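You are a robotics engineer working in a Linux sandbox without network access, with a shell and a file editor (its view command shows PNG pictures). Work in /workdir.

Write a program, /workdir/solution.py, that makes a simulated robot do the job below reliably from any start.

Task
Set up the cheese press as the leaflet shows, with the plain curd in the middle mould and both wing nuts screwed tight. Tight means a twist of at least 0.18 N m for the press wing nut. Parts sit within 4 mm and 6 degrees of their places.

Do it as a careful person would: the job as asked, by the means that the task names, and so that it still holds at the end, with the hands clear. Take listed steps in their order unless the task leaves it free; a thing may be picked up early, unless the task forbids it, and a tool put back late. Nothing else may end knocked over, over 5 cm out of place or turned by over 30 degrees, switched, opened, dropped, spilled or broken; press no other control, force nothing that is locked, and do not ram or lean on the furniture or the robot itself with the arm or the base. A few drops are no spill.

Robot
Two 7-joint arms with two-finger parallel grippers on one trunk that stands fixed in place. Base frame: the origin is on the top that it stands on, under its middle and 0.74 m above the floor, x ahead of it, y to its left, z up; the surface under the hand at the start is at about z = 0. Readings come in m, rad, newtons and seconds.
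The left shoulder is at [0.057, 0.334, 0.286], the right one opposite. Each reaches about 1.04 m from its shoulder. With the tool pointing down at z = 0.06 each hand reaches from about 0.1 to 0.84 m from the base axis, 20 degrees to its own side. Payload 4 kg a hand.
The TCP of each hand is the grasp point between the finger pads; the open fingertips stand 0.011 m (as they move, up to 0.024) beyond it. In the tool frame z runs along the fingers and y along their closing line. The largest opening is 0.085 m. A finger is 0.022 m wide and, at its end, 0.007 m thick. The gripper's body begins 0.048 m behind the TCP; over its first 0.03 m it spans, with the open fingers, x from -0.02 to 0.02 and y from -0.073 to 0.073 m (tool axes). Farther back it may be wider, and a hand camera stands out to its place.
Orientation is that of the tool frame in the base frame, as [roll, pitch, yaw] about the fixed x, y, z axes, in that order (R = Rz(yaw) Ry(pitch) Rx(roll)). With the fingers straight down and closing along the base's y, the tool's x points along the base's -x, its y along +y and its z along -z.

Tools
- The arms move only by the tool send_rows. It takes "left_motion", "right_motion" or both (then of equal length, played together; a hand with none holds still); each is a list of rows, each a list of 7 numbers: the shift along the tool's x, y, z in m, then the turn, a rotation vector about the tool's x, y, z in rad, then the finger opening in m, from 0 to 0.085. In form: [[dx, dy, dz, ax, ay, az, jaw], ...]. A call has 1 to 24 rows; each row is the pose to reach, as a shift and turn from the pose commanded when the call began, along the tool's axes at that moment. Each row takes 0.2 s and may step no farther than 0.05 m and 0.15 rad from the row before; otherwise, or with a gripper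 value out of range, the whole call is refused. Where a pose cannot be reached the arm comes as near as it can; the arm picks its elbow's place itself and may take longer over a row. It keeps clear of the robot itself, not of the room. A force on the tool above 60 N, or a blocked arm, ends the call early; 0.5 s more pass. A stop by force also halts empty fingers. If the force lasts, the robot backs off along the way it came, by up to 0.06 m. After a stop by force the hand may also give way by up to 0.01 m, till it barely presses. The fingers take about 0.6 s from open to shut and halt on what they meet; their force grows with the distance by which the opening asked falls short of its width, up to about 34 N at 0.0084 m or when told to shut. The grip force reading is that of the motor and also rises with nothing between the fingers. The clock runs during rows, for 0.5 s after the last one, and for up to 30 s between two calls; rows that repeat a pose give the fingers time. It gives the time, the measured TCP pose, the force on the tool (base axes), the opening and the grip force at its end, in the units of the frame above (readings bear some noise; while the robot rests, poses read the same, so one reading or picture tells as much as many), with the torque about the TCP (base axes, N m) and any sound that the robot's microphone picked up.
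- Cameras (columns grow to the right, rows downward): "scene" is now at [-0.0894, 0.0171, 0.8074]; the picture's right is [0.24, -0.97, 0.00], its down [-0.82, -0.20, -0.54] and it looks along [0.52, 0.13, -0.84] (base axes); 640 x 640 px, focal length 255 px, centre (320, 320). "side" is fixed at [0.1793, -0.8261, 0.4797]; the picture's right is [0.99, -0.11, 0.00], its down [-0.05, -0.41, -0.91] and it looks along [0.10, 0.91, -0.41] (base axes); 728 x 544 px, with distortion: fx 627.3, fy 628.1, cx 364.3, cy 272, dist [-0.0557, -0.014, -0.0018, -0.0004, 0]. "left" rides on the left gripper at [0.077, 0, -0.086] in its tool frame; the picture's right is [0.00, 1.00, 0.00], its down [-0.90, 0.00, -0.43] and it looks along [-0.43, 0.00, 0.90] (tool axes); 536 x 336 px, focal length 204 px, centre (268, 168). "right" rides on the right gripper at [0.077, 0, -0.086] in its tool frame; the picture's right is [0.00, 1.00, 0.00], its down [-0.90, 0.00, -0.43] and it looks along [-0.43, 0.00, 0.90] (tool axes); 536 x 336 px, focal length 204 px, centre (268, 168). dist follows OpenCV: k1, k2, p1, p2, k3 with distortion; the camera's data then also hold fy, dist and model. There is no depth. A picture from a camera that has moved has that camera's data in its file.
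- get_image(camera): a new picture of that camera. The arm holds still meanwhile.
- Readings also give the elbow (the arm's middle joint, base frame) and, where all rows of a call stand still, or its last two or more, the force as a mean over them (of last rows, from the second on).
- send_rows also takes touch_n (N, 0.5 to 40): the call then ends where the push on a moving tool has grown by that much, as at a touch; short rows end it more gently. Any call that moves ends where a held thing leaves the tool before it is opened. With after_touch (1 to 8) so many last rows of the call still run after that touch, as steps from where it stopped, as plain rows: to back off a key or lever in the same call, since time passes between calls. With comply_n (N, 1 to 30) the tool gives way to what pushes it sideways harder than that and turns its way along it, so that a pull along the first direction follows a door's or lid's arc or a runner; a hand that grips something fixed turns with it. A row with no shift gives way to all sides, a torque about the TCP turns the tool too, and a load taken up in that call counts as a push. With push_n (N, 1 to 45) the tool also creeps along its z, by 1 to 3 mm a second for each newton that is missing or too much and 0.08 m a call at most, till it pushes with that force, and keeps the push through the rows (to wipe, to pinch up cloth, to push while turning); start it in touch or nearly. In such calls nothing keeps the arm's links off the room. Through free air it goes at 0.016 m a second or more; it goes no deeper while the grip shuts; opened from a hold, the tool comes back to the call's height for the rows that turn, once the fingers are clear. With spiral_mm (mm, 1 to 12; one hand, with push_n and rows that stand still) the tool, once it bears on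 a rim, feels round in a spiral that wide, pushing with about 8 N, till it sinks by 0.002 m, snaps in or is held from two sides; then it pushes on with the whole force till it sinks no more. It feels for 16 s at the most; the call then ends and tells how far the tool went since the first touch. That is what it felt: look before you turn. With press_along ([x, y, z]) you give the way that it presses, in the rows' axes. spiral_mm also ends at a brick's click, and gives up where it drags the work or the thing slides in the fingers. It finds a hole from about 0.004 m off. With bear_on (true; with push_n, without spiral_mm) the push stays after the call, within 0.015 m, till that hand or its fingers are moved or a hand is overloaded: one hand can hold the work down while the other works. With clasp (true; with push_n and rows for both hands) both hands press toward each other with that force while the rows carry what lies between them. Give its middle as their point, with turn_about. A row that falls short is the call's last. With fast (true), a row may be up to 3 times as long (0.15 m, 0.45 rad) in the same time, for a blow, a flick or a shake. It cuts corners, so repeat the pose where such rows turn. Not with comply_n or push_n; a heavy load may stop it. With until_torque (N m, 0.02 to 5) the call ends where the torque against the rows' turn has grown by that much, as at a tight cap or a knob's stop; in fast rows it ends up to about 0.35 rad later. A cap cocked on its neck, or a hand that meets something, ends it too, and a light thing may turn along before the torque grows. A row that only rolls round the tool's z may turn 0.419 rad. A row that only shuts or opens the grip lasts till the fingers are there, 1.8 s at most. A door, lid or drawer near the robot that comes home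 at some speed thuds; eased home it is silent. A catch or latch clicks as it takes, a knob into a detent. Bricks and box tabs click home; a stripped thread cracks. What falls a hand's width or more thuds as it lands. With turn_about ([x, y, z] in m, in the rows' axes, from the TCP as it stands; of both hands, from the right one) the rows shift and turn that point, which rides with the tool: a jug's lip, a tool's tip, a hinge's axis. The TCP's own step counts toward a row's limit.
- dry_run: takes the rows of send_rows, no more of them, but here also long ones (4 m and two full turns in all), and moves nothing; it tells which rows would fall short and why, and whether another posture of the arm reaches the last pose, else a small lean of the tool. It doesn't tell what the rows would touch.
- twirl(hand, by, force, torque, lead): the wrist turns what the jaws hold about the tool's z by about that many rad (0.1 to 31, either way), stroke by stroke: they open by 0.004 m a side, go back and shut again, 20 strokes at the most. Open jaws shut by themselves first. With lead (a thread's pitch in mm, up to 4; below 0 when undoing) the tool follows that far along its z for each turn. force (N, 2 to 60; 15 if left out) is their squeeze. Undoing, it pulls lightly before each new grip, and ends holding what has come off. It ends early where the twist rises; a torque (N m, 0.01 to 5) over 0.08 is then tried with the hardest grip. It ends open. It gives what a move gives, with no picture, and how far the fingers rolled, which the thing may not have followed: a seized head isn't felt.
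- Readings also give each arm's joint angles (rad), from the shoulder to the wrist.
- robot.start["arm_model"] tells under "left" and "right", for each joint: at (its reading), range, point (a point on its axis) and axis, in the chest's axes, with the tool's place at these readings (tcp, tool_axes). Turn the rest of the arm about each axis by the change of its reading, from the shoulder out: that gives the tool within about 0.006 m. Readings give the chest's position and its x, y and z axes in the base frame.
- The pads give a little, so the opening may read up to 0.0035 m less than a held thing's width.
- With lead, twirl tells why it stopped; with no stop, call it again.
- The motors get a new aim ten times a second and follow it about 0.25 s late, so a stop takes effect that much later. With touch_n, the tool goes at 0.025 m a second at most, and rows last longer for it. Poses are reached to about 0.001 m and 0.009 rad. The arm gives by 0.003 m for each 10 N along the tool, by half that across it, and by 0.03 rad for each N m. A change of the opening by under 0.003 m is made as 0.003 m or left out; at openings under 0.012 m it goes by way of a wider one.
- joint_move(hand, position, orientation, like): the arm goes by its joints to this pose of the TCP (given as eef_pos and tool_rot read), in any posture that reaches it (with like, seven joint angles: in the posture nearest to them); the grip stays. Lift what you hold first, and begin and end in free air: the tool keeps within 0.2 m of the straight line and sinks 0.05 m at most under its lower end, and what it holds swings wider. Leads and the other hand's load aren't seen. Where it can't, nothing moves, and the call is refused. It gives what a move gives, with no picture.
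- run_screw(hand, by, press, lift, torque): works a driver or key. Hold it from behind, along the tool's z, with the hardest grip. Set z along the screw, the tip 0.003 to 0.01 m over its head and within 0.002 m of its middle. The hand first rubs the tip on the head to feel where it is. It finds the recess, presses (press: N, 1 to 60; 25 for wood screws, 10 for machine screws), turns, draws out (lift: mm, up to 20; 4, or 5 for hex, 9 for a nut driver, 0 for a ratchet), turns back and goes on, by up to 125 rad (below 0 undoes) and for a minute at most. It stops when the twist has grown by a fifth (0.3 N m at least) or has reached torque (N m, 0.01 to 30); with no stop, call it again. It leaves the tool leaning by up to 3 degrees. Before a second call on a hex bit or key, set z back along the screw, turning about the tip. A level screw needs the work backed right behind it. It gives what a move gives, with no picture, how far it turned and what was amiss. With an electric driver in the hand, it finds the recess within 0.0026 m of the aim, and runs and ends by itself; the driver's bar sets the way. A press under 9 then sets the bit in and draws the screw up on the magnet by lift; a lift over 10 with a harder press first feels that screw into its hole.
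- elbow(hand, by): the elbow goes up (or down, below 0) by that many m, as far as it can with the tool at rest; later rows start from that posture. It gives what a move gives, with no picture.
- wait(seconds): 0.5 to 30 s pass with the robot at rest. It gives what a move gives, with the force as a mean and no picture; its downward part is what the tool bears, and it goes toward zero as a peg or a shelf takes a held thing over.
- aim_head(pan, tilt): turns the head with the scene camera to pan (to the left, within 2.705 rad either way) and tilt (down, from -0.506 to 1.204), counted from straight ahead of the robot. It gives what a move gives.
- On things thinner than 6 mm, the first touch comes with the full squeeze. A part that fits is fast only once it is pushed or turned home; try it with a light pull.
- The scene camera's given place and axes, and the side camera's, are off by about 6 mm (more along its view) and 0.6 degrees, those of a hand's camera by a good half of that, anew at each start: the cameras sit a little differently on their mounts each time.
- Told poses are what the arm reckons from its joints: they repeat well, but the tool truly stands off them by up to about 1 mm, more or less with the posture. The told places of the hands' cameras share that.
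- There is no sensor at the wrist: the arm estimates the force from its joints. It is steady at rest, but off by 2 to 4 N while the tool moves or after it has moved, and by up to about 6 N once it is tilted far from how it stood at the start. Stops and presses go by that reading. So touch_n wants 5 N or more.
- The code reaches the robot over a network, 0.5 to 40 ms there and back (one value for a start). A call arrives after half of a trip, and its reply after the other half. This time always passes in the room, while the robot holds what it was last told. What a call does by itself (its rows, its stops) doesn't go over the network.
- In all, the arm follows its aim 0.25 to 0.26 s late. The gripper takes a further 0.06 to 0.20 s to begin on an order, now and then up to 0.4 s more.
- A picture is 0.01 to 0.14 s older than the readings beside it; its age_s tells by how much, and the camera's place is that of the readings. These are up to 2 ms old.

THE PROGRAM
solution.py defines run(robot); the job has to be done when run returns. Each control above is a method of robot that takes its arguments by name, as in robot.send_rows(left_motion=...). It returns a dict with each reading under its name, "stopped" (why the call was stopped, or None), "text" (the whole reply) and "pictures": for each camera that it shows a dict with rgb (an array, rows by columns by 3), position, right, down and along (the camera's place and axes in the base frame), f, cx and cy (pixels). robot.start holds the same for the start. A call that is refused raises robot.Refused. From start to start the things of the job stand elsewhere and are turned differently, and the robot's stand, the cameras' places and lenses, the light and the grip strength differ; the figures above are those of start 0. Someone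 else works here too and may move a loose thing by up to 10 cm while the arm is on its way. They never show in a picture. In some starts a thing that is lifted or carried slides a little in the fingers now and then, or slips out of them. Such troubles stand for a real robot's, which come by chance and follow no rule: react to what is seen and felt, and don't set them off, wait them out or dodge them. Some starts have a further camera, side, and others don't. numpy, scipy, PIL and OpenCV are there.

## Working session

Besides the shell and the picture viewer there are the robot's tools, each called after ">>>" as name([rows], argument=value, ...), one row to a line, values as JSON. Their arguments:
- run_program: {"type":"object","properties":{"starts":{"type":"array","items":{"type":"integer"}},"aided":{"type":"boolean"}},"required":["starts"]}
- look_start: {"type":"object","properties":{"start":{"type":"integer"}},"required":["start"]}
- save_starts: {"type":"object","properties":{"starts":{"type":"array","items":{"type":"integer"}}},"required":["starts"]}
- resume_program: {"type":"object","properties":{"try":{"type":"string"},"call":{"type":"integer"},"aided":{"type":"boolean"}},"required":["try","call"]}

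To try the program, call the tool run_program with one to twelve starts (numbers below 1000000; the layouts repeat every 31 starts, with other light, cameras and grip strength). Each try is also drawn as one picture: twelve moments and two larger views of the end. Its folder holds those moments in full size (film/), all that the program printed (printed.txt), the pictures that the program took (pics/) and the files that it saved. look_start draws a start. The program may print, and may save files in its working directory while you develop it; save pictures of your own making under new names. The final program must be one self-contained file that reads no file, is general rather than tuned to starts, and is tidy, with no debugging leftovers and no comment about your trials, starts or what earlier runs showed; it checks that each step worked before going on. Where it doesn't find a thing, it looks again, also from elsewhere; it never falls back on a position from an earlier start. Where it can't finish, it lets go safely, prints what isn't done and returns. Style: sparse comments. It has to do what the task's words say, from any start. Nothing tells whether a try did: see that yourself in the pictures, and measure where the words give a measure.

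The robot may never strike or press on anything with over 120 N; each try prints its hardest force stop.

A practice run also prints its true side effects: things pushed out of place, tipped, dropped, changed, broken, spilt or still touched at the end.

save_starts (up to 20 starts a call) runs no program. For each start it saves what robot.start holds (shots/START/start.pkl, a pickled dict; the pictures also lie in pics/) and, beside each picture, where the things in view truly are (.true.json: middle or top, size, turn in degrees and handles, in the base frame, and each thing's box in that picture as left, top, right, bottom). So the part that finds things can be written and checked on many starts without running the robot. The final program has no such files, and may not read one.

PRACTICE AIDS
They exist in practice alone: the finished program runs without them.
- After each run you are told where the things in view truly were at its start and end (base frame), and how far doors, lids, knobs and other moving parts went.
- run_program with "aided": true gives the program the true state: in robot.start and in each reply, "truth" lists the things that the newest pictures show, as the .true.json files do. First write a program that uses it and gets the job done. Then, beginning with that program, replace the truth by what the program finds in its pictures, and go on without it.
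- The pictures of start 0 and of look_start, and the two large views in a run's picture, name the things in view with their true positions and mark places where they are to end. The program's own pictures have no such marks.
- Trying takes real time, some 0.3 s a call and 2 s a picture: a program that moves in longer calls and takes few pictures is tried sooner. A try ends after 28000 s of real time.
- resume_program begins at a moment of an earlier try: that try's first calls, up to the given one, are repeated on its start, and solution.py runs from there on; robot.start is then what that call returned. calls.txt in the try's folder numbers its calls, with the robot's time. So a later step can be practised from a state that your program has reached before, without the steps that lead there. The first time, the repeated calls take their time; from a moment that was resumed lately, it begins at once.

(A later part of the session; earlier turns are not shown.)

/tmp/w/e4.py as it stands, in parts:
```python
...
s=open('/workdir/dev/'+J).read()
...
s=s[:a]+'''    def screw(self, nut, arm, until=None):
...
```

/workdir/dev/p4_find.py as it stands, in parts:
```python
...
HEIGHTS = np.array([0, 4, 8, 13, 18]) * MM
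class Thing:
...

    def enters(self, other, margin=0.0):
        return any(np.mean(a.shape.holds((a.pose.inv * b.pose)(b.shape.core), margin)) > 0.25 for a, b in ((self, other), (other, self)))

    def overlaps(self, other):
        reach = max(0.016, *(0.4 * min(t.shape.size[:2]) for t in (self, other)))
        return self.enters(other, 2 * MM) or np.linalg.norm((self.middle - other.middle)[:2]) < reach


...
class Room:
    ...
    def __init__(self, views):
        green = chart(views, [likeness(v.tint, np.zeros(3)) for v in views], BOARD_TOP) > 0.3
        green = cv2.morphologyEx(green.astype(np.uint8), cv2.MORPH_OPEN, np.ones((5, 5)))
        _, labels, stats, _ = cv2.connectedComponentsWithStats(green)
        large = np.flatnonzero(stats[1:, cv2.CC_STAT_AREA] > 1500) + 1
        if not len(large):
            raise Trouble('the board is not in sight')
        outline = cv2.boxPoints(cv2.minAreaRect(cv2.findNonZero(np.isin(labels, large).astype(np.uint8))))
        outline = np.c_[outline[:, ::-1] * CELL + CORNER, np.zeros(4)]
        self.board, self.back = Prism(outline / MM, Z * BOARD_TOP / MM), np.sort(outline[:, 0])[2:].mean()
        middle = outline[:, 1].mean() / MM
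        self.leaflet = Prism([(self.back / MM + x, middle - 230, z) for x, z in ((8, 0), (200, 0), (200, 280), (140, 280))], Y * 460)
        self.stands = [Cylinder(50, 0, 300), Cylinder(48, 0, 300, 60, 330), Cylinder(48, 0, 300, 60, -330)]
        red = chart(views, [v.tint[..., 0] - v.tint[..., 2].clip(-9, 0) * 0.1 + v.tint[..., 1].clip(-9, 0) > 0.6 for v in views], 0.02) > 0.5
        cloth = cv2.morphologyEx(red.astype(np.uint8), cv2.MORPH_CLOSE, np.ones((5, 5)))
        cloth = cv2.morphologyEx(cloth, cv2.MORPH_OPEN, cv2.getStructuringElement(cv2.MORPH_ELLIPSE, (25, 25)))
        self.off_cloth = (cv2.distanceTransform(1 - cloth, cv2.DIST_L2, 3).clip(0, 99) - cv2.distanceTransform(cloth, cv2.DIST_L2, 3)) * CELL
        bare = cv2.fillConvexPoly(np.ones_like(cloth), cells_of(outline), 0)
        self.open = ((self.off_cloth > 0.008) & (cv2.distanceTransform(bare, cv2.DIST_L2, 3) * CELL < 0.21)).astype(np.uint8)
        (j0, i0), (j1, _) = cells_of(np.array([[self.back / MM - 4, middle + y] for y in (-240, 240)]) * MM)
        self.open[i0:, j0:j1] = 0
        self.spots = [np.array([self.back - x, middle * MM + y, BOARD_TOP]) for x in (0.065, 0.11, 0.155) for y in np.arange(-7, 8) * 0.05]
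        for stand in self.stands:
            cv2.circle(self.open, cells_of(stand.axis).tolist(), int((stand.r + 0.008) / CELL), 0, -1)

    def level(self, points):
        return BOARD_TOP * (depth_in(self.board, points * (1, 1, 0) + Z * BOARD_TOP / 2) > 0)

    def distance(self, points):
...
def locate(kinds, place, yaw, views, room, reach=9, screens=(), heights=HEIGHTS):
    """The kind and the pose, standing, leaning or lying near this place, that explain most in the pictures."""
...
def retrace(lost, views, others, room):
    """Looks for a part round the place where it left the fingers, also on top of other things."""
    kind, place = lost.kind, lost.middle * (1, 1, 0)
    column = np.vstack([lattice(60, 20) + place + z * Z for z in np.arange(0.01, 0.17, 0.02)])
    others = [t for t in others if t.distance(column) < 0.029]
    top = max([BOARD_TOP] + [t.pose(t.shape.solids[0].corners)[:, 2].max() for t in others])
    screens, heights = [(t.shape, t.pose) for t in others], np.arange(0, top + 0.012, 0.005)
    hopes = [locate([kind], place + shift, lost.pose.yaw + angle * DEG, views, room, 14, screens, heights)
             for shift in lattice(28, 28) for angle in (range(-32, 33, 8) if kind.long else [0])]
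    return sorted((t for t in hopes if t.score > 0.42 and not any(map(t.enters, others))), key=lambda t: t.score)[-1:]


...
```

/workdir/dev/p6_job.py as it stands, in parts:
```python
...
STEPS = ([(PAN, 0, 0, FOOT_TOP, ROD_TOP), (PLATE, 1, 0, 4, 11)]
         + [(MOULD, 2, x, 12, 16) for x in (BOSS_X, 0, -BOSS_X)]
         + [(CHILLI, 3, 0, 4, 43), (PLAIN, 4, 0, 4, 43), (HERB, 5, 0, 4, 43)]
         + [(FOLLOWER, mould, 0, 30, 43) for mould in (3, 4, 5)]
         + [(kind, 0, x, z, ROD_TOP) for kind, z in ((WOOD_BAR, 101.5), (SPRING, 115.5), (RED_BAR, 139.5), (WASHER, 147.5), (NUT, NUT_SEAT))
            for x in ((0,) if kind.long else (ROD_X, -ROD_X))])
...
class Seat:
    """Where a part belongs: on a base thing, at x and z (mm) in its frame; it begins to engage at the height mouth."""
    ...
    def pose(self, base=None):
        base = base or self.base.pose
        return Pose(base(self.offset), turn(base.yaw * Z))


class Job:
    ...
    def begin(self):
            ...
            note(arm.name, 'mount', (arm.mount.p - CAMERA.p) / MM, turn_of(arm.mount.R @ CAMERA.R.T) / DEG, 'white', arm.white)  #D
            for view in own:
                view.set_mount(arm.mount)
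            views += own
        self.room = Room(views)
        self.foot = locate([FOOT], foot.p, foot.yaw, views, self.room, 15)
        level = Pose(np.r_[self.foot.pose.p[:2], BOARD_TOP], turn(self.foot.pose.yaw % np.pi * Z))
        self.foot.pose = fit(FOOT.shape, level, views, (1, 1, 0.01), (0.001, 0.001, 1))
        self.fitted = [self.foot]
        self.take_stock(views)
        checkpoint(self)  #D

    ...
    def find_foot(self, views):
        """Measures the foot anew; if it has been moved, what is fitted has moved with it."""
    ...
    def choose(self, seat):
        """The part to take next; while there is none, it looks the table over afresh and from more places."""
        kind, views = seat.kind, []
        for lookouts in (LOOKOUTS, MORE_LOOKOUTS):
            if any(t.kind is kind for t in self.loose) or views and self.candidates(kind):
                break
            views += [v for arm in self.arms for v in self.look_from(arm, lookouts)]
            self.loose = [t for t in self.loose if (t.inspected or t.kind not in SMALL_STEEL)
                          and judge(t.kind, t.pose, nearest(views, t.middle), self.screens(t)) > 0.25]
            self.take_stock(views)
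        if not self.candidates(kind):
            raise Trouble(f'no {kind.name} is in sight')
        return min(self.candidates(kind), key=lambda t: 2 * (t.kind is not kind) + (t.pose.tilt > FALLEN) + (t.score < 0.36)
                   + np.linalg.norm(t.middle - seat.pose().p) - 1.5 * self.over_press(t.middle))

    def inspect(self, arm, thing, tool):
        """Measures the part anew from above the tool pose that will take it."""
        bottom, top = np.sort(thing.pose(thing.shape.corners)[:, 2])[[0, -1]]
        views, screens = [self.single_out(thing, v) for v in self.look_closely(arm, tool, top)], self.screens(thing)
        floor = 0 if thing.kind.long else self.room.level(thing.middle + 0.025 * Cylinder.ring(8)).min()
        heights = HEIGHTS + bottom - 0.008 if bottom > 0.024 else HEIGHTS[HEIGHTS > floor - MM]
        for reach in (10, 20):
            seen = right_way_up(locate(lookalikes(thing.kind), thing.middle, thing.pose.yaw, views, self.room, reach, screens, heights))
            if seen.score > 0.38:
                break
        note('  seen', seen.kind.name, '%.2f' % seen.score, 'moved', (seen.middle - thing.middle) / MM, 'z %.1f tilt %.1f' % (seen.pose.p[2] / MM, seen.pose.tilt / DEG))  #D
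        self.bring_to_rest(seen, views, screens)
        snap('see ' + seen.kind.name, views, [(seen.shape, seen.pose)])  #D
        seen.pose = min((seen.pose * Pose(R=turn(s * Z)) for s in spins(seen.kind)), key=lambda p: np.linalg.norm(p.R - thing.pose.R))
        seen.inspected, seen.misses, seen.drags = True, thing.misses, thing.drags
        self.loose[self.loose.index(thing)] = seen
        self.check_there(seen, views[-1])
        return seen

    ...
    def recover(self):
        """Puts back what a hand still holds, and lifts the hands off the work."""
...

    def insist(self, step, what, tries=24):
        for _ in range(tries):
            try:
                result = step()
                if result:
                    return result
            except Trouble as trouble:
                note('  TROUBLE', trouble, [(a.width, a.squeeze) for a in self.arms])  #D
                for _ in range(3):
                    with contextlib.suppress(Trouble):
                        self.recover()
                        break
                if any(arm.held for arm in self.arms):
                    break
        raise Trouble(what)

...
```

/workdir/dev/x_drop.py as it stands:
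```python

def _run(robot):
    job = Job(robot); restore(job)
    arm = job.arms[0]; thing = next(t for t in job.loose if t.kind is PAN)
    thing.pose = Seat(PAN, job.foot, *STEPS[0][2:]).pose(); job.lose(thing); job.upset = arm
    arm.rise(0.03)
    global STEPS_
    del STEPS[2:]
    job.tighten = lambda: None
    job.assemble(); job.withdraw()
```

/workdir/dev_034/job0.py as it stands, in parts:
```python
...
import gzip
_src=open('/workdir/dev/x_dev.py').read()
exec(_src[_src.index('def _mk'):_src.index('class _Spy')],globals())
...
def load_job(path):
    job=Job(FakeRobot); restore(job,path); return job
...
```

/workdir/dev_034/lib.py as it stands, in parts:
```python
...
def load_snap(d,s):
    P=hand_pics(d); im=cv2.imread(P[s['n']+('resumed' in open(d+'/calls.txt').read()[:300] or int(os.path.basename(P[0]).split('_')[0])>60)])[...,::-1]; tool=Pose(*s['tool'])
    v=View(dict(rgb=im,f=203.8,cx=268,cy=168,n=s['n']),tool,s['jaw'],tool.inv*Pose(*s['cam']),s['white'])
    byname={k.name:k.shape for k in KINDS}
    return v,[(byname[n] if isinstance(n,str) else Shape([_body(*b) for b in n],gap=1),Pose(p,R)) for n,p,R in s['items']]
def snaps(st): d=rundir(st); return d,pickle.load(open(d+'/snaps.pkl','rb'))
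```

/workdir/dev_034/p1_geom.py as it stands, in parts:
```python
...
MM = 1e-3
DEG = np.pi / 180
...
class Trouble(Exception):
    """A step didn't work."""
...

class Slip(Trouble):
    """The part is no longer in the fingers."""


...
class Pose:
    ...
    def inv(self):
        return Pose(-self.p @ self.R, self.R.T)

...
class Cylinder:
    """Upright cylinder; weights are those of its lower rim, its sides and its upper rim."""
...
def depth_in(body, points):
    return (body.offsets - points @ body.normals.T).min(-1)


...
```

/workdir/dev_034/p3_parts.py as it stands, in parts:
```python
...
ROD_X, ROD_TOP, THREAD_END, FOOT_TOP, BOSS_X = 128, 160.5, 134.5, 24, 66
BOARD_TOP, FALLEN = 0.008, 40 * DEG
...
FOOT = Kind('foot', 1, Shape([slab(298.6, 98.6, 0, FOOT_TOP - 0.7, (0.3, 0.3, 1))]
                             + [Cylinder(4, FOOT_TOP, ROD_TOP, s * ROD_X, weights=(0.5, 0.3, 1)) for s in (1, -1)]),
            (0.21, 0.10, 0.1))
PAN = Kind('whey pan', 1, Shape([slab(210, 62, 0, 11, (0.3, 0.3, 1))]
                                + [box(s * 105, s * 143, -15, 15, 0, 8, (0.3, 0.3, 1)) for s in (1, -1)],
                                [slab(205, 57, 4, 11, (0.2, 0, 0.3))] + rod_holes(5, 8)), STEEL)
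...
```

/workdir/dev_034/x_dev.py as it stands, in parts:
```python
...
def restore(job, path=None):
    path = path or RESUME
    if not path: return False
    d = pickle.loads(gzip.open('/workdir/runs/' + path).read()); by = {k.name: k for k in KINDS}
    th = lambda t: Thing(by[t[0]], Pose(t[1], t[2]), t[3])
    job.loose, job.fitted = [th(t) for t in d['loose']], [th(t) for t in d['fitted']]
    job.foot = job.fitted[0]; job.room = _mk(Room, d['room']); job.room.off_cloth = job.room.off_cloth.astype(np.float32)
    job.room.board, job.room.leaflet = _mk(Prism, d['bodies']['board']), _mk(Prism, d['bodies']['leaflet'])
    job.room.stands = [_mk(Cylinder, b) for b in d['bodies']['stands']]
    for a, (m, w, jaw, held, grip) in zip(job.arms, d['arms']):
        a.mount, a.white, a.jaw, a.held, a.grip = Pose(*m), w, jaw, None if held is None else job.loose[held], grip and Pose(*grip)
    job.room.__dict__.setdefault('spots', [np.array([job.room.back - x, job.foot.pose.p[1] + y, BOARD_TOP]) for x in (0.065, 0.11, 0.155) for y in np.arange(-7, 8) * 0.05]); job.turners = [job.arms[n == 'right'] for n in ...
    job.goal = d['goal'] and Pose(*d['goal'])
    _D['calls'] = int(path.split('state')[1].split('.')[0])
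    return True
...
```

```bash
cd /workdir && cat > /tmp/w/t2.py <<'E'
from dev.job0 import *
np.set_printoptions(precision=4)
d,S=snaps('039_start2028'); job=load_job('034_start2028/state42.pkl')
views=[load_snap(d,s)[0] for s in S if s['name']=='retrace']
lost=next(t for t in job.loose if t.kind is PAN); job.loose.remove(lost); lost.pose=Seat(PAN,job.foot,*STEPS[0][2:]).pose()
job.find_foot(views[2:])
scr=[(job.foot.shape,job.foot.pose)]
for dx,dy in ((0,0),(0,-28),(28,0),(28,-28)):
  for a in (-8,-16,-24):
    t=locate([PAN],lost.middle*(1,1,0)+np.array([dx,dy,0])*MM,lost.pose.yaw+a*DEG,views,job.room,14,scr,np.arange(0,0.044,0.005)); print(dx,dy,a,t.pose.p,t.pose.yaw/DEG,t.pose.tilt/DEG,t.score,t.enters(job.foot))
E
./py /tmp/w/t2.py
```

```text
0 0 -8 [0.388  0.0132 0.035 ] 78.93158941179432 0.22545999789192633 0.29551476709553226 False
0 0 -16 [ 0.3887 -0.014   0.0295] 74.0834410113207 1.2922503337694957 0.691566953606423 True
0 0 -24 [ 0.3911 -0.0078  0.0034] 69.69236250345499 0.15260273785899667 0.35566395861228395 False
0 -28 -8 [ 0.366  -0.0139  0.0257] 83.85073878539377 0.4090515410644458 0.19579635453451097 True
0 -28 -16 [ 0.3881 -0.0152  0.0299] 74.25429168000362 1.266198987033123 0.678759531758254 True
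0 -28 -24 [ 0.3839 -0.0153  0.0111] 66.27346288606998 20.17986768608438 0.24968968542180997 True
28 0 -8 [ 0.3936 -0.013   0.025 ] 80.46518299630462 0.08734560376149189 0.31501708773917303 True
28 0 -16 [ 0.3932 -0.0112  0.0246] 75.05010834967179 0.44829508061020396 0.48580128312171905 True
28 0 -24 [ 0.3976 -0.0144  0.0102] 66.5099303264314 22.429279419716043 0.26807055443317257 True
28 -28 -8 [ 0.3935 -0.0146  0.0253] 80.45788047003637 0.20887825502317228 0.3229792281583691 True
28 -28 -16 [ 0.3927 -0.0144  0.0247] 75.27963164894847 0.19808577448718517 0.4753716879895879 True
28 -28 -24 [ 0.3922 -0.0131  0.0105] 66.24918688631162 19.89104355474763 0.2444846970646323 True
```

```bash
cd /workdir && cat > /tmp/w/e6.py <<'E'
from dev.ed import ed
J='p6_job.py'; F='p4_find.py'
ed(F,'''    return sorted((t for t in hopes if t.score > 0.42 and not any(map(t.enters, others))), key=lambda t: t.score)[-1:]
''','''    hopes = [t for t in hopes if not any(t.overlaps(o) if o.shape is t.shape else t.enters(o, -4 * MM) for o in others)]
    return [t for t in sorted(hopes, key=lambda t: t.score)[-1:] if t.score > 0.42]
''')
ed(F,"    def enters(self, other, margin=0.0):","    def enters(self, other, margin):")
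ed(F,'''        return BOARD_TOP * (depth_in(self.board, points * (1, 1, 0) + Z * BOARD_TOP / 2) > 0)
''','''        """The height of the table, the board or the foot of the press under the points."""
        flat = points * (1, 1, 0)
        on_foot = self.foot is not None and depth_in(FOOT.shape.solids[0], self.foot.pose.inv(flat + Z * 0.02)) > 0
        return BOARD_TOP * (depth_in(self.board, flat + Z * BOARD_TOP / 2) > 0) + FOOT_TOP * MM * on_foot
''')
ed(F,'''        self.stands = [Cylinder(50''','''        self.foot, self.stands = None, [Cylinder(50''')
ed(J,"        self.fitted = [self.foot]\n","        self.fitted, self.room.foot = [self.foot], self.foot\n")
ed(J,"heights = HEIGHTS + bottom - 0.008 if bottom > 0.024 else","heights = HEIGHTS + max(bottom, floor) - 0.008 if max(bottom, floor) > 0.024 else")
ed('x_dev.py',"    job.room.board, job.room.leaflet =","    job.room.foot = job.foot\n    job.room.board, job.room.leaflet =")
# give up sooner when nothing is in sight
ed(J,'''            raise Trouble(f'no {kind.name} is in sight')''','''            raise Missing(f'no {kind.name} is in sight')''')
ed('p1_geom.py','''class Slip(Trouble):''','''class Missing(Trouble):
    """The part is nowhere to be seen."""


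class Slip(Trouble):''')
ed(J,'''    def insist(self, step, what, tries=24):
        for _ in range(tries):
            try:''','''    def insist(self, step, what, tries=24):
        while tries > 0:
            tries -= 1
            try:''')
ed(J,'''                for _ in range(3):
                    with contextlib.suppress(Trouble):
                        self.recover()''','''                tries -= 4 * isinstance(trouble, Missing)
                for _ in range(3):
                    with contextlib.suppress(Trouble):
                        self.recover()''')
E
./py /tmp/w/e6.py; R=034_start2028/state42.pkl ./mk dev/x_dev.py dev/x_drop.py
```

```text
1944 solution.py
```

>>> resume_program(try="034_start2028", call=79)

```text
start 2028: the program ran to its end; ended at 342 s after 129 calls; force stops 0; side effects: none; picture: runs/040_start2028/film.png
truly, at the start (base frame, m): cheese press foot middle [0.38, 0.0, 0.088], turned -90.0 degrees; whey pan middle [0.495, 0.275, 0.014], turned -90.0 degrees; draining plate middle [0.402, 0.361, 0.016], turned 96.0 degrees; cheese mould middle [0.495, -0.21, 0.03], turned -90.0 degrees; chilli curd middle [0.428, -0.281, 0.021], turned -103.0 degrees; cheese follower middle [0.503, -0.054, 0.024], turned 81.0 degrees; cheese mould middle [0.495, -0.295, 0.03], turned -90.0 degrees; plain curd middle [0.406, -0.4, 0.021], turned 36.0 degrees; cheese follower middle [0.33, -0.282, 0.024], turned 135.0 degrees; cheese mould middle [0.5, -0.438, 0.028], turned -4.0 degrees; herb curd middle [0.387, -0.211, 0.021], turned -100.0 degrees; cheese follower middle [0.335, -0.38, 0.024], turned -90.0 degrees; wooden press bar middle [0.312, 0.27, 0.025], turned -90.0 degrees; red press bar middle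 [0.252, 0.27, 0.022], turned -90.0 degrees; press spring middle [0.231, 0.079, 0.02], turned 142.0 degrees; brass press washer middle [0.255, -0.196, 0.017], turned -90.0 degrees
truly, at the end (base frame, m): cheese press foot middle [0.374, 0.002, 0.088], turned -87.0 degrees; whey pan middle [0.374, 0.002, 0.038], turned -87.0 degrees; draining plate middle [0.374, 0.002, 0.044], turned 93.0 degrees; cheese mould middle [0.495, -0.21, 0.03], turned -90.0 degrees; chilli curd middle [0.428, -0.281, 0.021], turned -103.0 degrees; cheese follower middle [0.503, -0.054, 0.024], turned 81.0 degrees; cheese mould middle [0.495, -0.295, 0.03], turned -90.0 degrees; plain curd middle [0.406, -0.4, 0.021], turned 36.0 degrees; cheese follower middle [0.33, -0.282, 0.024], turned 135.0 degrees; cheese mould middle [0.5, -0.438, 0.028], turned -4.0 degrees; herb curd middle [0.387, -0.211, 0.021], turned -100.0 degrees; cheese follower middle [0.335, -0.38, 0.024], turned -90.0 degrees; wooden press bar middle [0.307, 0.27, 0.025], turned -93.0 degrees; red press bar middle [0.252, 0.27, 0.022], turned -90.0 degrees; press spring middle [0.231, 0.079, 0.02], turned 142.0 degrees; brass press washer middle [0.255, -0.196, 0.017], turned -90.0 degrees
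```

```bash
cd /workdir && ./mk dev/x_dev.py
```

```text
1934 solution.py
```

>>> run_program(starts=[2042,2044,2045,2070,2028,2039,2046,2050,2053,2065,2051,2055])

```text
start 2042: the program ran to its end; ended at 1780 s after 1298 calls; force stops 0; side effects: none; picture: runs/041_start2042/film.png
truly, at the start (base frame, m): cheese press foot middle [0.38, 0.05, 0.088], turned -90.0 degrees; whey pan middle [0.495, 0.325, 0.014], turned -90.0 degrees; draining plate middle [0.405, 0.34, 0.016], turned -90.0 degrees; cheese mould middle [0.495, -0.16, 0.03], turned -90.0 degrees; chilli curd middle [0.351, -0.266, 0.021], turned -6.0 degrees; cheese follower middle [0.488, 0.066, 0.024], turned 25.0 degrees; cheese mould middle [0.495, -0.245, 0.03], turned -90.0 degrees; plain curd middle [0.403, -0.354, 0.021], turned -15.0 degrees; cheese follower middle [0.093, -0.139, 0.016], turned -90.0 degrees; cheese mould middle [0.492, -0.347, 0.03], turned -93.0 degrees; herb curd middle [0.385, -0.163, 0.021], turned -5.0 degrees; cheese follower middle [0.313, -0.368, 0.024], turned 9.0 degrees; wooden press bar middle [0.312, 0.32, 0.025], turned -90.0 degrees; red press bar middle [0.252, 0.32, 0.022], turned -90.0 degrees; press spring middle [0.154, 0.076, 0.012], turned 127.0 degrees; brass press washer middle [0.255, -0.146, 0.017], turned -90.0 degrees
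truly, at the end (base frame, m): cheese press foot middle [0.38, 0.05, 0.088], turned -90.0 degrees; whey pan middle [0.38, 0.051, 0.037], turned -90.0 degrees; draining plate middle [0.381, 0.052, 0.043], turned -90.0 degrees; cheese mould middle [0.381, 0.118, 0.069], turned -60.0 degrees; chilli curd middle [0.381, 0.119, 0.064], turned -13.0 degrees; cheese follower middle [0.38, 0.118, 0.093], turned 26.0 degrees; cheese mould middle [0.38, 0.052, 0.069], turned -45.0 degrees; plain curd middle [0.381, 0.052, 0.064], turned 15.0 degrees; cheese follower middle [0.38, 0.052, 0.093], turned -45.0 degrees; cheese mould middle [0.381, -0.014, 0.069], turned -48.0 degrees; herb curd middle [0.38, -0.014, 0.064], turned -19.0 degrees; cheese follower middle [0.381, -0.013, 0.093], turned 54.0 degrees; wooden press bar middle [0.38, 0.049, 0.116], turned -90.0 degrees; red press bar middle [0.38, 0.051, 0.151], turned -90.0 degrees; press spring middle [0.381, 0.178, 0.136], turned 155.0 degrees; brass press washer middle [0.381, 0.178, 0.158], turned -24.0 degrees

start 2044: the program ran to its end; ended at 1647 s after 1176 calls; force stops 0; side effects: none; picture: runs/041_start2044/film.png
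truly, at the start (base frame, m): cheese press foot middle [0.38, 0.05, 0.088], turned -90.0 degrees; whey pan middle [0.495, 0.325, 0.014], turned -90.0 degrees; draining plate middle [0.405, 0.34, 0.016], turned -90.0 degrees; cheese mould middle [0.495, -0.16, 0.03], turned -90.0 degrees; chilli curd middle [0.415, -0.245, 0.021], turned -90.0 degrees; cheese follower middle [0.483, -0.029, 0.024], turned 153.0 degrees; cheese mould middle [0.495, -0.245, 0.03], turned -90.0 degrees; plain curd middle [0.424, -0.372, 0.021], turned -105.0 degrees; cheese follower middle [0.151, -0.141, 0.016], turned 57.0 degrees; cheese mould middle [0.495, -0.33, 0.03], turned -90.0 degrees; herb curd middle [0.405, -0.149, 0.021], turned -64.0 degrees; cheese follower middle [0.314, -0.347, 0.024], turned 64.0 degrees; wooden press bar middle [0.181, 0.266, 0.007], turned 93.0 degrees; red press bar middle [0.252, 0.32, 0.022], turned -90.0 degrees; press spring middle [0.255, 0.11, 0.02], turned -90.0 degrees; brass press washer middle [0.255, -0.146, 0.017], turned -90.0 degrees
truly, at the end (base frame, m): cheese press foot middle [0.38, 0.05, 0.088], turned -90.0 degrees; whey pan middle [0.38, 0.05, 0.037], turned -90.0 degrees; draining plate middle [0.381, 0.051, 0.043], turned -90.0 degrees; cheese mould middle [0.381, 0.117, 0.069], turned -60.0 degrees; chilli curd middle [0.38, 0.117, 0.065], turned -79.0 degrees; cheese follower middle [0.381, 0.117, 0.093], turned 153.0 degrees; cheese mould middle [0.381, 0.051, 0.069], turned -45.0 degrees; plain curd middle [0.381, 0.052, 0.064], turned -60.0 degrees; cheese follower middle [0.38, 0.051, 0.093], turned 101.0 degrees; cheese mould middle [0.38, -0.016, 0.069], turned -60.0 degrees; herb curd middle [0.38, -0.016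, 0.064], turned -63.0 degrees; cheese follower middle [0.38, -0.016, 0.093], turned 109.0 degrees; wooden press bar middle [0.38, 0.05, 0.116], turned 90.0 degrees; red press bar middle [0.381, 0.05, 0.151], turned -90.0 degrees; press spring middle [0.38, 0.178, 0.136], turned -68.0 degrees; brass press washer middle [0.38, 0.178, 0.158], turned -45.0 degrees

start 2045: the program ran to its end; ended at 1062 s after 523 calls; force stops 0; side effects: none; picture: runs/041_start2045/film.png
truly, at the start (base frame, m): cheese press foot middle [0.38, 0.0, 0.088], turned -90.0 degrees; whey pan middle [0.495, 0.275, 0.014], turned -90.0 degrees; draining plate middle [0.384, 0.302, 0.016], turned 93.0 degrees; cheese mould middle [0.495, -0.21, 0.03], turned -90.0 degrees; chilli curd middle [0.415, -0.295, 0.021], turned -90.0 degrees; cheese follower middle [0.365, -0.221, 0.024], turned 111.0 degrees; cheese mould middle [0.495, -0.295, 0.03], turned -90.0 degrees; plain curd middle [0.424, -0.387, 0.021], turned -176.0 degrees; cheese follower middle [0.335, -0.295, 0.024], turned -90.0 degrees; cheese mould middle [0.508, -0.391, 0.03], turned 22.0 degrees; herb curd middle [0.469, -0.14, 0.021], turned -168.0 degrees; cheese follower middle [0.335, -0.38, 0.024], turned -90.0 degrees; wooden press bar middle [0.312, 0.27, 0.025], turned -90.0 degrees; red press bar middle [0.252, 0.27, 0.022], turned -90.0 degrees; press spring middle [0.169, -0.079, 0.012], turned 44.0 degrees; brass press washer middle [0.255, -0.196, 0.017], turned -90.0 degrees
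truly, at the end (base frame, m): cheese press foot middle [0.38, 0.0, 0.088], turned -90.0 degrees; whey pan middle [0.38, 0.0, 0.038], turned -90.0 degrees; draining plate middle [0.384, -0.001, 0.051], turned 94.0 degrees; cheese mould middle [0.495, -0.21, 0.03], turned -90.0 degrees; chilli curd middle [0.415, -0.295, 0.021], turned -90.0 degrees; cheese follower middle [0.365, -0.221, 0.024], turned 111.0 degrees; cheese mould middle [0.495, -0.295, 0.03], turned -90.0 degrees; plain curd middle [0.424, -0.387, 0.021], turned -176.0 degrees; cheese follower middle [0.335, -0.295, 0.024], turned -90.0 degrees; cheese mould middle [0.508, -0.391, 0.03], turned 23.0 degrees; herb curd middle [0.469, -0.14, 0.021], turned -168.0 degrees; cheese follower middle [0.335, -0.38, 0.024], turned -90.0 degrees; wooden press bar middle [0.312, 0.27, 0.025], turned -90.0 degrees; red press bar middle [0.252, 0.27, 0.022], turned -90.0 degrees; press spring middle [0.169, -0.079, 0.012], turned 44.0 degrees; brass press washer middle [0.255, -0.196, 0.017], turned -90.0 degrees
Not finished: the draining plate and the parts after it are not in place

start 2070: the program ran to its end; ended at 1248 s after 797 calls; force stops 0; side effects: none; picture: runs/041_start2070/film.png
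truly, at the start (base frame, m): cheese press foot middle [0.38, 0.1, 0.088], turned -90.0 degrees; whey pan middle [0.495, 0.375, 0.014], turned -90.0 degrees; draining plate middle [0.405, 0.39, 0.016], turned -90.0 degrees; cheese mould middle [0.491, -0.072, 0.03], turned -97.0 degrees; chilli curd middle [0.371, -0.262, 0.021], turned -158.0 degrees; cheese follower middle [0.497, 0.016, 0.024], turned 8.0 degrees; cheese mould middle [0.486, -0.204, 0.03], turned -162.0 degrees; plain curd middle [0.394, -0.337, 0.019], turned -92.0 degrees; cheese follower middle [0.33, -0.337, 0.022], turned -71.0 degrees; cheese mould middle [0.526, -0.333, 0.027], turned 136.0 degrees; herb curd middle [0.4, -0.105, 0.021], turned -125.0 degrees; cheese follower middle [0.128, -0.145, 0.016], turned 154.0 degrees; wooden press bar middle [0.312, 0.37, 0.025], turned -90.0 degrees; red press bar middle [0.252, 0.37, 0.022], turned -90.0 degrees; press spring middle [0.151, 0.076, 0.012], turned 78.0 degrees; brass press washer middle [0.255, -0.096, 0.017], turned -90.0 degrees
truly, at the end (base frame, m): cheese press foot middle [0.339, 0.104, 0.088], turned -72.0 degrees; whey pan middle [0.34, 0.105, 0.038], turned -72.0 degrees; draining plate middle [0.347, 0.098, 0.051], turned -77.0 degrees; cheese mould middle [0.491, -0.072, 0.03], turned -97.0 degrees; chilli curd middle [0.371, -0.262, 0.021], turned -158.0 degrees; cheese follower middle [0.497, 0.016, 0.024], turned 8.0 degrees; cheese mould middle [0.486, -0.204, 0.03], turned -162.0 degrees; plain curd middle [0.394, -0.338, 0.018], turned -92.0 degrees; cheese follower middle [0.33, -0.338, 0.022], turned -71.0 degrees; cheese mould middle [0.526, -0.333, 0.027], turned 136.0 degrees; herb curd middle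 [0.4, -0.105, 0.021], turned -125.0 degrees; cheese follower middle [0.128, -0.145, 0.016], turned 154.0 degrees; wooden press bar middle [0.279, 0.372, 0.025], turned -109.0 degrees; red press bar middle [0.234, 0.371, 0.018], turned -101.0 degrees; press spring middle [0.151, 0.076, 0.012], turned 78.0 degrees; brass press washer middle [0.255, -0.096, 0.017], turned -90.0 degrees
Not finished: the draining plate and the parts after it are not in place

start 2028: the program ran to its end; ended at 2022 s after 1443 calls; force stops 0; side effects: none; picture: runs/041_start2028/film.png
truly, at the start (base frame, m): cheese press foot middle [0.38, 0.0, 0.088], turned -90.0 degrees; whey pan middle [0.495, 0.275, 0.014], turned -90.0 degrees; draining plate middle [0.402, 0.361, 0.016], turned 96.0 degrees; cheese mould middle [0.495, -0.21, 0.03], turned -90.0 degrees; chilli curd middle [0.428, -0.281, 0.021], turned -103.0 degrees; cheese follower middle [0.503, -0.054, 0.024], turned 81.0 degrees; cheese mould middle [0.495, -0.295, 0.03], turned -90.0 degrees; plain curd middle [0.406, -0.4, 0.021], turned 36.0 degrees; cheese follower middle [0.33, -0.282, 0.024], turned 135.0 degrees; cheese mould middle [0.5, -0.438, 0.028], turned -4.0 degrees; herb curd middle [0.387, -0.211, 0.021], turned -100.0 degrees; cheese follower middle [0.335, -0.38, 0.024], turned -90.0 degrees; wooden press bar middle [0.312, 0.27, 0.025], turned -90.0 degrees; red press bar middle [0.252, 0.27, 0.022], turned -90.0 degrees; press spring middle [0.231, 0.079, 0.02], turned 142.0 degrees; brass press washer middle [0.255, -0.196, 0.017], turned -90.0 degrees
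truly, at the end (base frame, m): cheese press foot middle [0.38, 0.0, 0.088], turned -90.0 degrees; whey pan middle [0.381, 0.001, 0.037], turned -90.0 degrees; draining plate middle [0.38, 0.003, 0.043], turned 90.0 degrees; cheese mould middle [0.381, 0.07, 0.069], turned -60.0 degrees; chilli curd middle [0.381, 0.07, 0.064], turned -81.0 degrees; cheese follower middle [0.382, 0.07, 0.093], turned 81.0 degrees; cheese mould middle [0.381, 0.003, 0.069], turned -75.0 degrees; plain curd middle [0.381, 0.004, 0.064], turned 81.0 degrees; cheese follower middle [0.381, 0.003, 0.093], turned 164.0 degrees; cheese mould middle [0.38, -0.062, 0.069], turned 72.0 degrees; herb curd middle [0.38, -0.061, 0.064], turned -115.0 degrees; cheese follower middle [0.38, -0.062, 0.093], turned -45.0 degrees; wooden press bar middle [0.38, 0.0, 0.116], turned -90.0 degrees; red press bar middle [0.38, 0.0, 0.151], turned -90.0 degrees; press spring middle [0.38, 0.128, 0.136], turned 155.0 degrees; brass press washer middle [0.38, -0.127, 0.156], turned -114.0 degrees

start 2039: the program ran to its end; ended at 2295 s after 1606 calls; force stops 0; side effects: none; picture: runs/041_start2039/film.png
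truly, at the start (base frame, m): cheese press foot middle [0.38, 0.1, 0.088], turned -90.0 degrees; whey pan middle [0.495, 0.375, 0.014], turned -90.0 degrees; draining plate middle [0.405, 0.39, 0.016], turned -90.0 degrees; cheese mould middle [0.491, -0.072, 0.03], turned -97.0 degrees; chilli curd middle [0.371, -0.262, 0.021], turned -158.0 degrees; cheese follower middle [0.497, 0.016, 0.024], turned 8.0 degrees; cheese mould middle [0.486, -0.204, 0.03], turned -162.0 degrees; plain curd middle [0.394, -0.337, 0.019], turned -92.0 degrees; cheese follower middle [0.33, -0.337, 0.022], turned -71.0 degrees; cheese mould middle [0.526, -0.333, 0.027], turned 136.0 degrees; herb curd middle [0.4, -0.105, 0.021], turned -125.0 degrees; cheese follower middle [0.128, -0.145, 0.016], turned 154.0 degrees; wooden press bar middle [0.312, 0.37, 0.025], turned -90.0 degrees; red press bar middle [0.252, 0.37, 0.022], turned -90.0 degrees; press spring middle [0.151, 0.076, 0.012], turned 78.0 degrees; brass press washer middle [0.255, -0.096, 0.017], turned -90.0 degrees
truly, at the end (base frame, m): cheese press foot middle [0.38, 0.1, 0.088], turned -90.0 degrees; whey pan middle [0.381, 0.102, 0.037], turned -90.0 degrees; draining plate middle [0.38, 0.102, 0.043], turned -90.0 degrees; cheese mould middle [0.381, 0.037, 0.069], turned -71.0 degrees; chilli curd middle [0.379, 0.168, 0.065], turned 169.0 degrees; cheese follower middle [0.378, 0.168, 0.094], turned 23.0 degrees; cheese mould middle [0.379, 0.168, 0.069], turned -119.0 degrees; plain curd middle [0.381, 0.101, 0.064], turned -16.0 degrees; cheese follower middle [0.38, 0.037, 0.093], turned -27.0 degrees; cheese mould middle [0.38, 0.102, 0.069], turned -133.0 degrees; herb curd middle [0.381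, 0.035, 0.064], turned -121.0 degrees; cheese follower middle [0.379, 0.102, 0.093], turned -161.0 degrees; wooden press bar middle [0.38, 0.1, 0.116], turned -90.0 degrees; red press bar middle [0.381, 0.101, 0.151], turned -90.0 degrees; press spring middle [0.381, 0.229, 0.136], turned 122.0 degrees; brass press washer middle [0.381, 0.228, 0.158], turned -45.0 degrees

start 2046: the program ran to its end; ended at 1784 s after 1279 calls; force stops 0; side effects: none; picture: runs/041_start2046/film.png
truly, at the start (base frame, m): cheese press foot middle [0.38, 0.1, 0.088], turned -90.0 degrees; whey pan middle [0.495, 0.375, 0.014], turned -90.0 degrees; draining plate middle [0.365, 0.468, 0.016], turned 106.0 degrees; cheese mould middle [0.434, -0.1, 0.03], turned 43.0 degrees; chilli curd middle [0.415, -0.195, 0.021], turned -90.0 degrees; cheese follower middle [0.335, -0.11, 0.024], turned -90.0 degrees; cheese mould middle [0.495, -0.195, 0.03], turned -90.0 degrees; plain curd middle [0.407, -0.338, 0.018], turned -106.0 degrees; cheese follower middle [0.18, -0.035, 0.016], turned -32.0 degrees; cheese mould middle [0.488, -0.29, 0.03], turned -17.0 degrees; herb curd middle [0.498, 0.06, 0.021], turned -129.0 degrees; cheese follower middle [0.318, -0.272, 0.024], turned 141.0 degrees; wooden press bar middle [0.181, 0.334, 0.007], turned 80.0 degrees; red press bar middle [0.252, 0.37, 0.022], turned -90.0 degrees; press spring middle [0.209, 0.032, 0.012], turned 117.0 degrees; brass press washer middle [0.255, -0.096, 0.017], turned -90.0 degrees
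truly, at the end (base frame, m): cheese press foot middle [0.379, 0.1, 0.088], turned -90.0 degrees; whey pan middle [0.379, 0.1, 0.037], turned -90.0 degrees; draining plate middle [0.378, 0.101, 0.043], turned 90.0 degrees; cheese mould middle [0.379, 0.168, 0.069], turned 27.0 degrees; chilli curd middle [0.379, 0.167, 0.065], turned -79.0 degrees; cheese follower middle [0.379, 0.168, 0.094], turned -60.0 degrees; cheese mould middle [0.378, 0.101, 0.069], turned -46.0 degrees; plain curd middle [0.378, 0.101, 0.064], turned -45.0 degrees; cheese follower middle [0.378, 0.1, 0.093], turned 42.0 degrees; cheese mould middle [0.378, 0.035, 0.069], turned 13.0 degrees; herb curd middle [0.377, 0.035, 0.064], turned -149.0 degrees; cheese follower middle [0.379, 0.036, 0.093], turned 171.0 degrees; wooden press bar middle [0.38, 0.099, 0.116], turned 90.0 degrees; red press bar middle [0.379, 0.1, 0.151], turned -90.0 degrees; press spring middle [0.379, -0.027, 0.135], turned 164.0 degrees; brass press washer middle [0.38, 0.228, 0.158], turned -47.0 degrees

start 2050: the program ran to its end; ended at 1728 s after 1285 calls; force stops 0; side effects: none; picture: runs/041_start2050/film.png
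truly, at the start (base frame, m): cheese press foot middle [0.38, 0.0, 0.088], turned -90.0 degrees; whey pan middle [0.495, 0.275, 0.014], turned -90.0 degrees; draining plate middle [0.391, 0.269, 0.016], turned 103.0 degrees; cheese mould middle [0.495, -0.21, 0.03], turned -90.0 degrees; chilli curd middle [0.415, -0.295, 0.021], turned -90.0 degrees; cheese follower middle [0.335, -0.21, 0.024], turned -90.0 degrees; cheese mould middle [0.495, -0.295, 0.03], turned -90.0 degrees; plain curd middle [0.415, -0.38, 0.021], turned -90.0 degrees; cheese follower middle [0.116, -0.169, 0.016], turned -62.0 degrees; cheese mould middle [0.495, -0.38, 0.03], turned -90.0 degrees; herb curd middle [0.415, -0.21, 0.021], turned -90.0 degrees; cheese follower middle [0.316, -0.41, 0.024], turned -65.0 degrees; wooden press bar middle [0.194, 0.253, 0.011], turned -96.0 degrees; red press bar middle [0.252, 0.27, 0.022], turned -90.0 degrees; press spring middle [0.204, 0.034, 0.012], turned -5.0 degrees; brass press washer middle [0.255, -0.196, 0.017], turned -90.0 degrees
truly, at the end (base frame, m): cheese press foot middle [0.38, 0.0, 0.088], turned -90.0 degrees; whey pan middle [0.38, 0.0, 0.037], turned -90.0 degrees; draining plate middle [0.38, 0.001, 0.043], turned 90.0 degrees; cheese mould middle [0.379, 0.067, 0.069], turned -60.0 degrees; chilli curd middle [0.381, 0.066, 0.064], turned -56.0 degrees; cheese follower middle [0.379, 0.066, 0.093], turned -60.0 degrees; cheese mould middle [0.38, 0.002, 0.069], turned -45.0 degrees; plain curd middle [0.38, 0.002, 0.064], turned -65.0 degrees; cheese follower middle [0.381, 0.002, 0.093], turned -17.0 degrees; cheese mould middle [0.38, -0.064, 0.069], turned -45.0 degrees; herb curd middle [0.379, -0.063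, 0.064], turned -79.0 degrees; cheese follower middle [0.38, -0.064, 0.093], turned -5.0 degrees; wooden press bar middle [0.379, 0.0, 0.116], turned -90.0 degrees; red press bar middle [0.38, 0.0, 0.151], turned -90.0 degrees; press spring middle [0.381, 0.128, 0.136], turned 66.0 degrees; brass press washer middle [0.381, 0.128, 0.158], turned -60.0 degrees

start 2053: the program ran to its end; ended at 1813 s after 1298 calls; force stops 0; side effects: none; picture: runs/041_start2053/film.png
truly, at the start (base frame, m): cheese press foot middle [0.38, 0.0, 0.088], turned -90.0 degrees; whey pan middle [0.494, 0.343, 0.014], turned 91.0 degrees; draining plate middle [0.405, 0.29, 0.016], turned -90.0 degrees; cheese mould middle [0.485, -0.154, 0.03], turned 112.0 degrees; chilli curd middle [0.423, -0.279, 0.021], turned 7.0 degrees; cheese follower middle [0.335, -0.21, 0.024], turned -90.0 degrees; cheese mould middle [0.511, -0.263, 0.03], turned -142.0 degrees; plain curd middle [0.311, -0.439, 0.018], turned -120.0 degrees; cheese follower middle [0.341, -0.338, 0.024], turned 175.0 degrees; cheese mould middle [0.532, -0.347, 0.03], turned 1.0 degrees; herb curd middle [0.415, -0.21, 0.021], turned -90.0 degrees; cheese follower middle [0.128, -0.138, 0.016], turned 10.0 degrees; wooden press bar middle [0.197, 0.25, 0.007], turned -87.0 degrees; red press bar middle [0.252, 0.27, 0.022], turned -90.0 degrees; press spring middle [0.202, 0.009, 0.012], turned 72.0 degrees; brass press washer middle [0.255, -0.196, 0.017], turned -90.0 degrees
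truly, at the end (base frame, m): cheese press foot middle [0.38, 0.0, 0.088], turned -90.0 degrees; whey pan middle [0.381, -0.001, 0.037], turned 89.0 degrees; draining plate middle [0.382, -0.002, 0.043], turned -91.0 degrees; cheese mould middle [0.368, 0.064, 0.071], turned 155.0 degrees; chilli curd middle [0.369, 0.065, 0.065], turned 23.0 degrees; cheese follower middle [0.366, 0.065, 0.093], turned -90.0 degrees; cheese mould middle [0.381, -0.002, 0.069], turned -112.0 degrees; plain curd middle [0.38, 0.0, 0.064], turned -96.0 degrees; cheese follower middle [0.382, -0.069, 0.093], turned -140.0 degrees; cheese mould middle [0.381, -0.068, 0.069], turned 45.0 degrees; herb curd middle [0.382, -0.07, 0.064], turned -91.0 degrees; cheese follower middle [0.38, -0.002, 0.093], turned 70.0 degrees; wooden press bar middle [0.38, 0.0, 0.116], turned -90.0 degrees; red press bar middle [0.381, -0.001, 0.151], turned -90.0 degrees; press spring middle [0.38, -0.127, 0.135], turned 65.0 degrees; brass press washer middle [0.381, 0.128, 0.158], turned -61.0 degrees

start 2065: the program ran to its end; ended at 2241 s after 1614 calls; force stops 0; side effects: none; picture: runs/041_start2065/film.png
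truly, at the start (base frame, m): cheese press foot middle [0.33, 0.0, 0.088], turned -90.0 degrees; whey pan middle [0.445, 0.275, 0.014], turned -90.0 degrees; draining plate middle [0.355, 0.29, 0.016], turned -90.0 degrees; cheese mould middle [0.439, -0.171, 0.03], turned -134.0 degrees; chilli curd middle [0.365, -0.295, 0.021], turned -90.0 degrees; cheese follower middle [0.36, -0.223, 0.024], turned 68.0 degrees; cheese mould middle [0.445, -0.295, 0.03], turned -90.0 degrees; plain curd middle [0.295, -0.416, 0.021], turned 124.0 degrees; cheese follower middle [0.085, -0.238, 0.016], turned 32.0 degrees; cheese mould middle [0.469, -0.4, 0.03], turned 40.0 degrees; herb curd middle [0.439, -0.038, 0.021], turned -78.0 degrees; cheese follower middle [0.097, -0.156, 0.016], turned 134.0 degrees; wooden press bar middle [0.141, 0.301, 0.007], turned -89.0 degrees; red press bar middle [0.202, 0.27, 0.022], turned -90.0 degrees; press spring middle [0.199, -0.073, 0.02], turned 130.0 degrees; brass press washer middle [0.205, -0.196, 0.017], turned -90.0 degrees
truly, at the end (base frame, m): cheese press foot middle [0.33, 0.0, 0.088], turned -90.0 degrees; whey pan middle [0.33, 0.0, 0.037], turned -90.0 degrees; draining plate middle [0.329, 0.002, 0.043], turned -90.0 degrees; cheese mould middle [0.329, 0.069, 0.069], turned -101.0 degrees; chilli curd middle [0.329, 0.069, 0.065], turned -79.0 degrees; cheese follower middle [0.328, 0.069, 0.094], turned 99.0 degrees; cheese mould middle [0.329, 0.003, 0.069], turned -45.0 degrees; plain curd middle [0.329, 0.002, 0.064], turned -177.0 degrees; cheese follower middle [0.328, -0.063, 0.093], turned 61.0 degrees; cheese mould middle [0.328, -0.064, 0.069], turned 86.0 degrees; herb curd middle [0.329,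 -0.064, 0.064], turned -81.0 degrees; cheese follower middle [0.328, 0.003, 0.093], turned 164.0 degrees; wooden press bar middle [0.331, 0.0, 0.116], turned -90.0 degrees; red press bar middle [0.33, -0.001, 0.151], turned -90.0 degrees; press spring middle [0.332, 0.128, 0.136], turned 162.0 degrees; brass press washer middle [0.33, 0.128, 0.158], turned -68.0 degrees

start 2051: the program ran to its end; ended at 1616 s after 1201 calls; force stops 0; side effects: none; picture: runs/041_start2051/film.png
truly, at the start (base frame, m): cheese press foot middle [0.38, 0.0, 0.088], turned -90.0 degrees; whey pan middle [0.495, 0.275, 0.014], turned -90.0 degrees; draining plate middle [0.405, 0.29, 0.016], turned -90.0 degrees; cheese mould middle [0.494, -0.191, 0.03], turned 139.0 degrees; chilli curd middle [0.403, -0.324, 0.021], turned -136.0 degrees; cheese follower middle [0.479, -0.09, 0.024], turned 76.0 degrees; cheese mould middle [0.495, -0.295, 0.03], turned -90.0 degrees; plain curd middle [0.419, -0.435, 0.019], turned 99.0 degrees; cheese follower middle [0.317, -0.236, 0.024], turned 83.0 degrees; cheese mould middle [0.54, -0.437, 0.026], turned 118.0 degrees; herb curd middle [0.415, -0.21, 0.021], turned -90.0 degrees; cheese follower middle [0.332, -0.437, 0.022], turned -33.0 degrees; wooden press bar middle [0.312, 0.329, 0.023], turned 89.0 degrees; red press bar middle [0.252, 0.27, 0.022], turned -90.0 degrees; press spring middle [0.192, -0.036, 0.012], turned -95.0 degrees; brass press washer middle [0.255, -0.196, 0.017], turned -90.0 degrees
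truly, at the end (base frame, m): cheese press foot middle [0.38, 0.0, 0.088], turned -90.0 degrees; whey pan middle [0.38, 0.0, 0.037], turned -90.0 degrees; draining plate middle [0.38, 0.0, 0.043], turned -90.0 degrees; cheese mould middle [0.379, 0.066, 0.069], turned 167.0 degrees; chilli curd middle [0.38, 0.067, 0.065], turned -100.0 degrees; cheese follower middle [0.379, 0.065, 0.094], turned 75.0 degrees; cheese mould middle [0.38, 0.001, 0.069], turned -45.0 degrees; plain curd middle [0.381, 0.002, 0.064], turned -168.0 degrees; cheese follower middle [0.38, 0.001, 0.093], turned 98.0 degrees; cheese mould middle [0.38, -0.066, 0.069], turned 164.0 degrees; herb curd middle [0.381, -0.065, 0.064], turned -80.0 degrees; cheese follower middle [0.379, -0.066, 0.093], turned 57.0 degrees; wooden press bar middle [0.38, 0.0, 0.116], turned 90.0 degrees; red press bar middle [0.381, 0.0, 0.151], turned -90.0 degrees; press spring middle [0.379, -0.127, 0.135], turned -125.0 degrees; brass press washer middle [0.381, 0.128, 0.158], turned -61.0 degrees

start 2055: the program ran to its end; ended at 1946 s after 1343 calls; force stops 0; side effects: none; picture: runs/041_start2055/film.png
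truly, at the start (base frame, m): cheese press foot middle [0.38, 0.0, 0.088], turned -90.0 degrees; whey pan middle [0.495, 0.275, 0.014], turned -90.0 degrees; draining plate middle [0.405, 0.29, 0.016], turned -90.0 degrees; cheese mould middle [0.494, -0.174, 0.03], turned -166.0 degrees; chilli curd middle [0.415, -0.295, 0.021], turned -90.0 degrees; cheese follower middle [0.335, -0.21, 0.024], turned -90.0 degrees; cheese mould middle [0.495, -0.295, 0.03], turned -90.0 degrees; plain curd middle [0.424, -0.403, 0.021], turned 150.0 degrees; cheese follower middle [0.35, -0.273, 0.024], turned -13.0 degrees; cheese mould middle [0.495, -0.38, 0.03], turned -90.0 degrees; herb curd middle [0.415, -0.21, 0.021], turned -90.0 degrees; cheese follower middle [0.319, -0.378, 0.024], turned 25.0 degrees; wooden press bar middle [0.312, 0.27, 0.025], turned -90.0 degrees; red press bar middle [0.252, 0.27, 0.022], turned -90.0 degrees; press spring middle [0.232, -0.03, 0.02], turned 147.0 degrees; brass press washer middle [0.255, -0.196, 0.017], turned -90.0 degrees
truly, at the end (base frame, m): cheese press foot middle [0.38, 0.0, 0.088], turned -90.0 degrees; whey pan middle [0.379, 0.0, 0.037], turned -90.0 degrees; draining plate middle [0.379, 0.0, 0.043], turned -90.0 degrees; cheese mould middle [0.379, 0.067, 0.069], turned -136.0 degrees; chilli curd middle [0.379, 0.067, 0.065], turned -56.0 degrees; cheese follower middle [0.378, 0.067, 0.094], turned -90.0 degrees; cheese mould middle [0.38, 0.001, 0.069], turned -46.0 degrees; plain curd middle [0.38, -0.001, 0.064], turned -165.0 degrees; cheese follower middle [0.379, 0.0, 0.093], turned 17.0 degrees; cheese mould middle [0.379, -0.066, 0.069], turned -46.0 degrees; herb curd middle [0.38, -0.067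, 0.064], turned -90.0 degrees; cheese follower middle [0.379, -0.066, 0.093], turned 71.0 degrees; wooden press bar middle [0.38, 0.0, 0.116], turned -90.0 degrees; red press bar middle [0.38, 0.0, 0.151], turned -90.0 degrees; press spring middle [0.38, -0.127, 0.135], turned 131.0 degrees; brass press washer middle [0.381, 0.127, 0.158], turned -60.0 degrees
```

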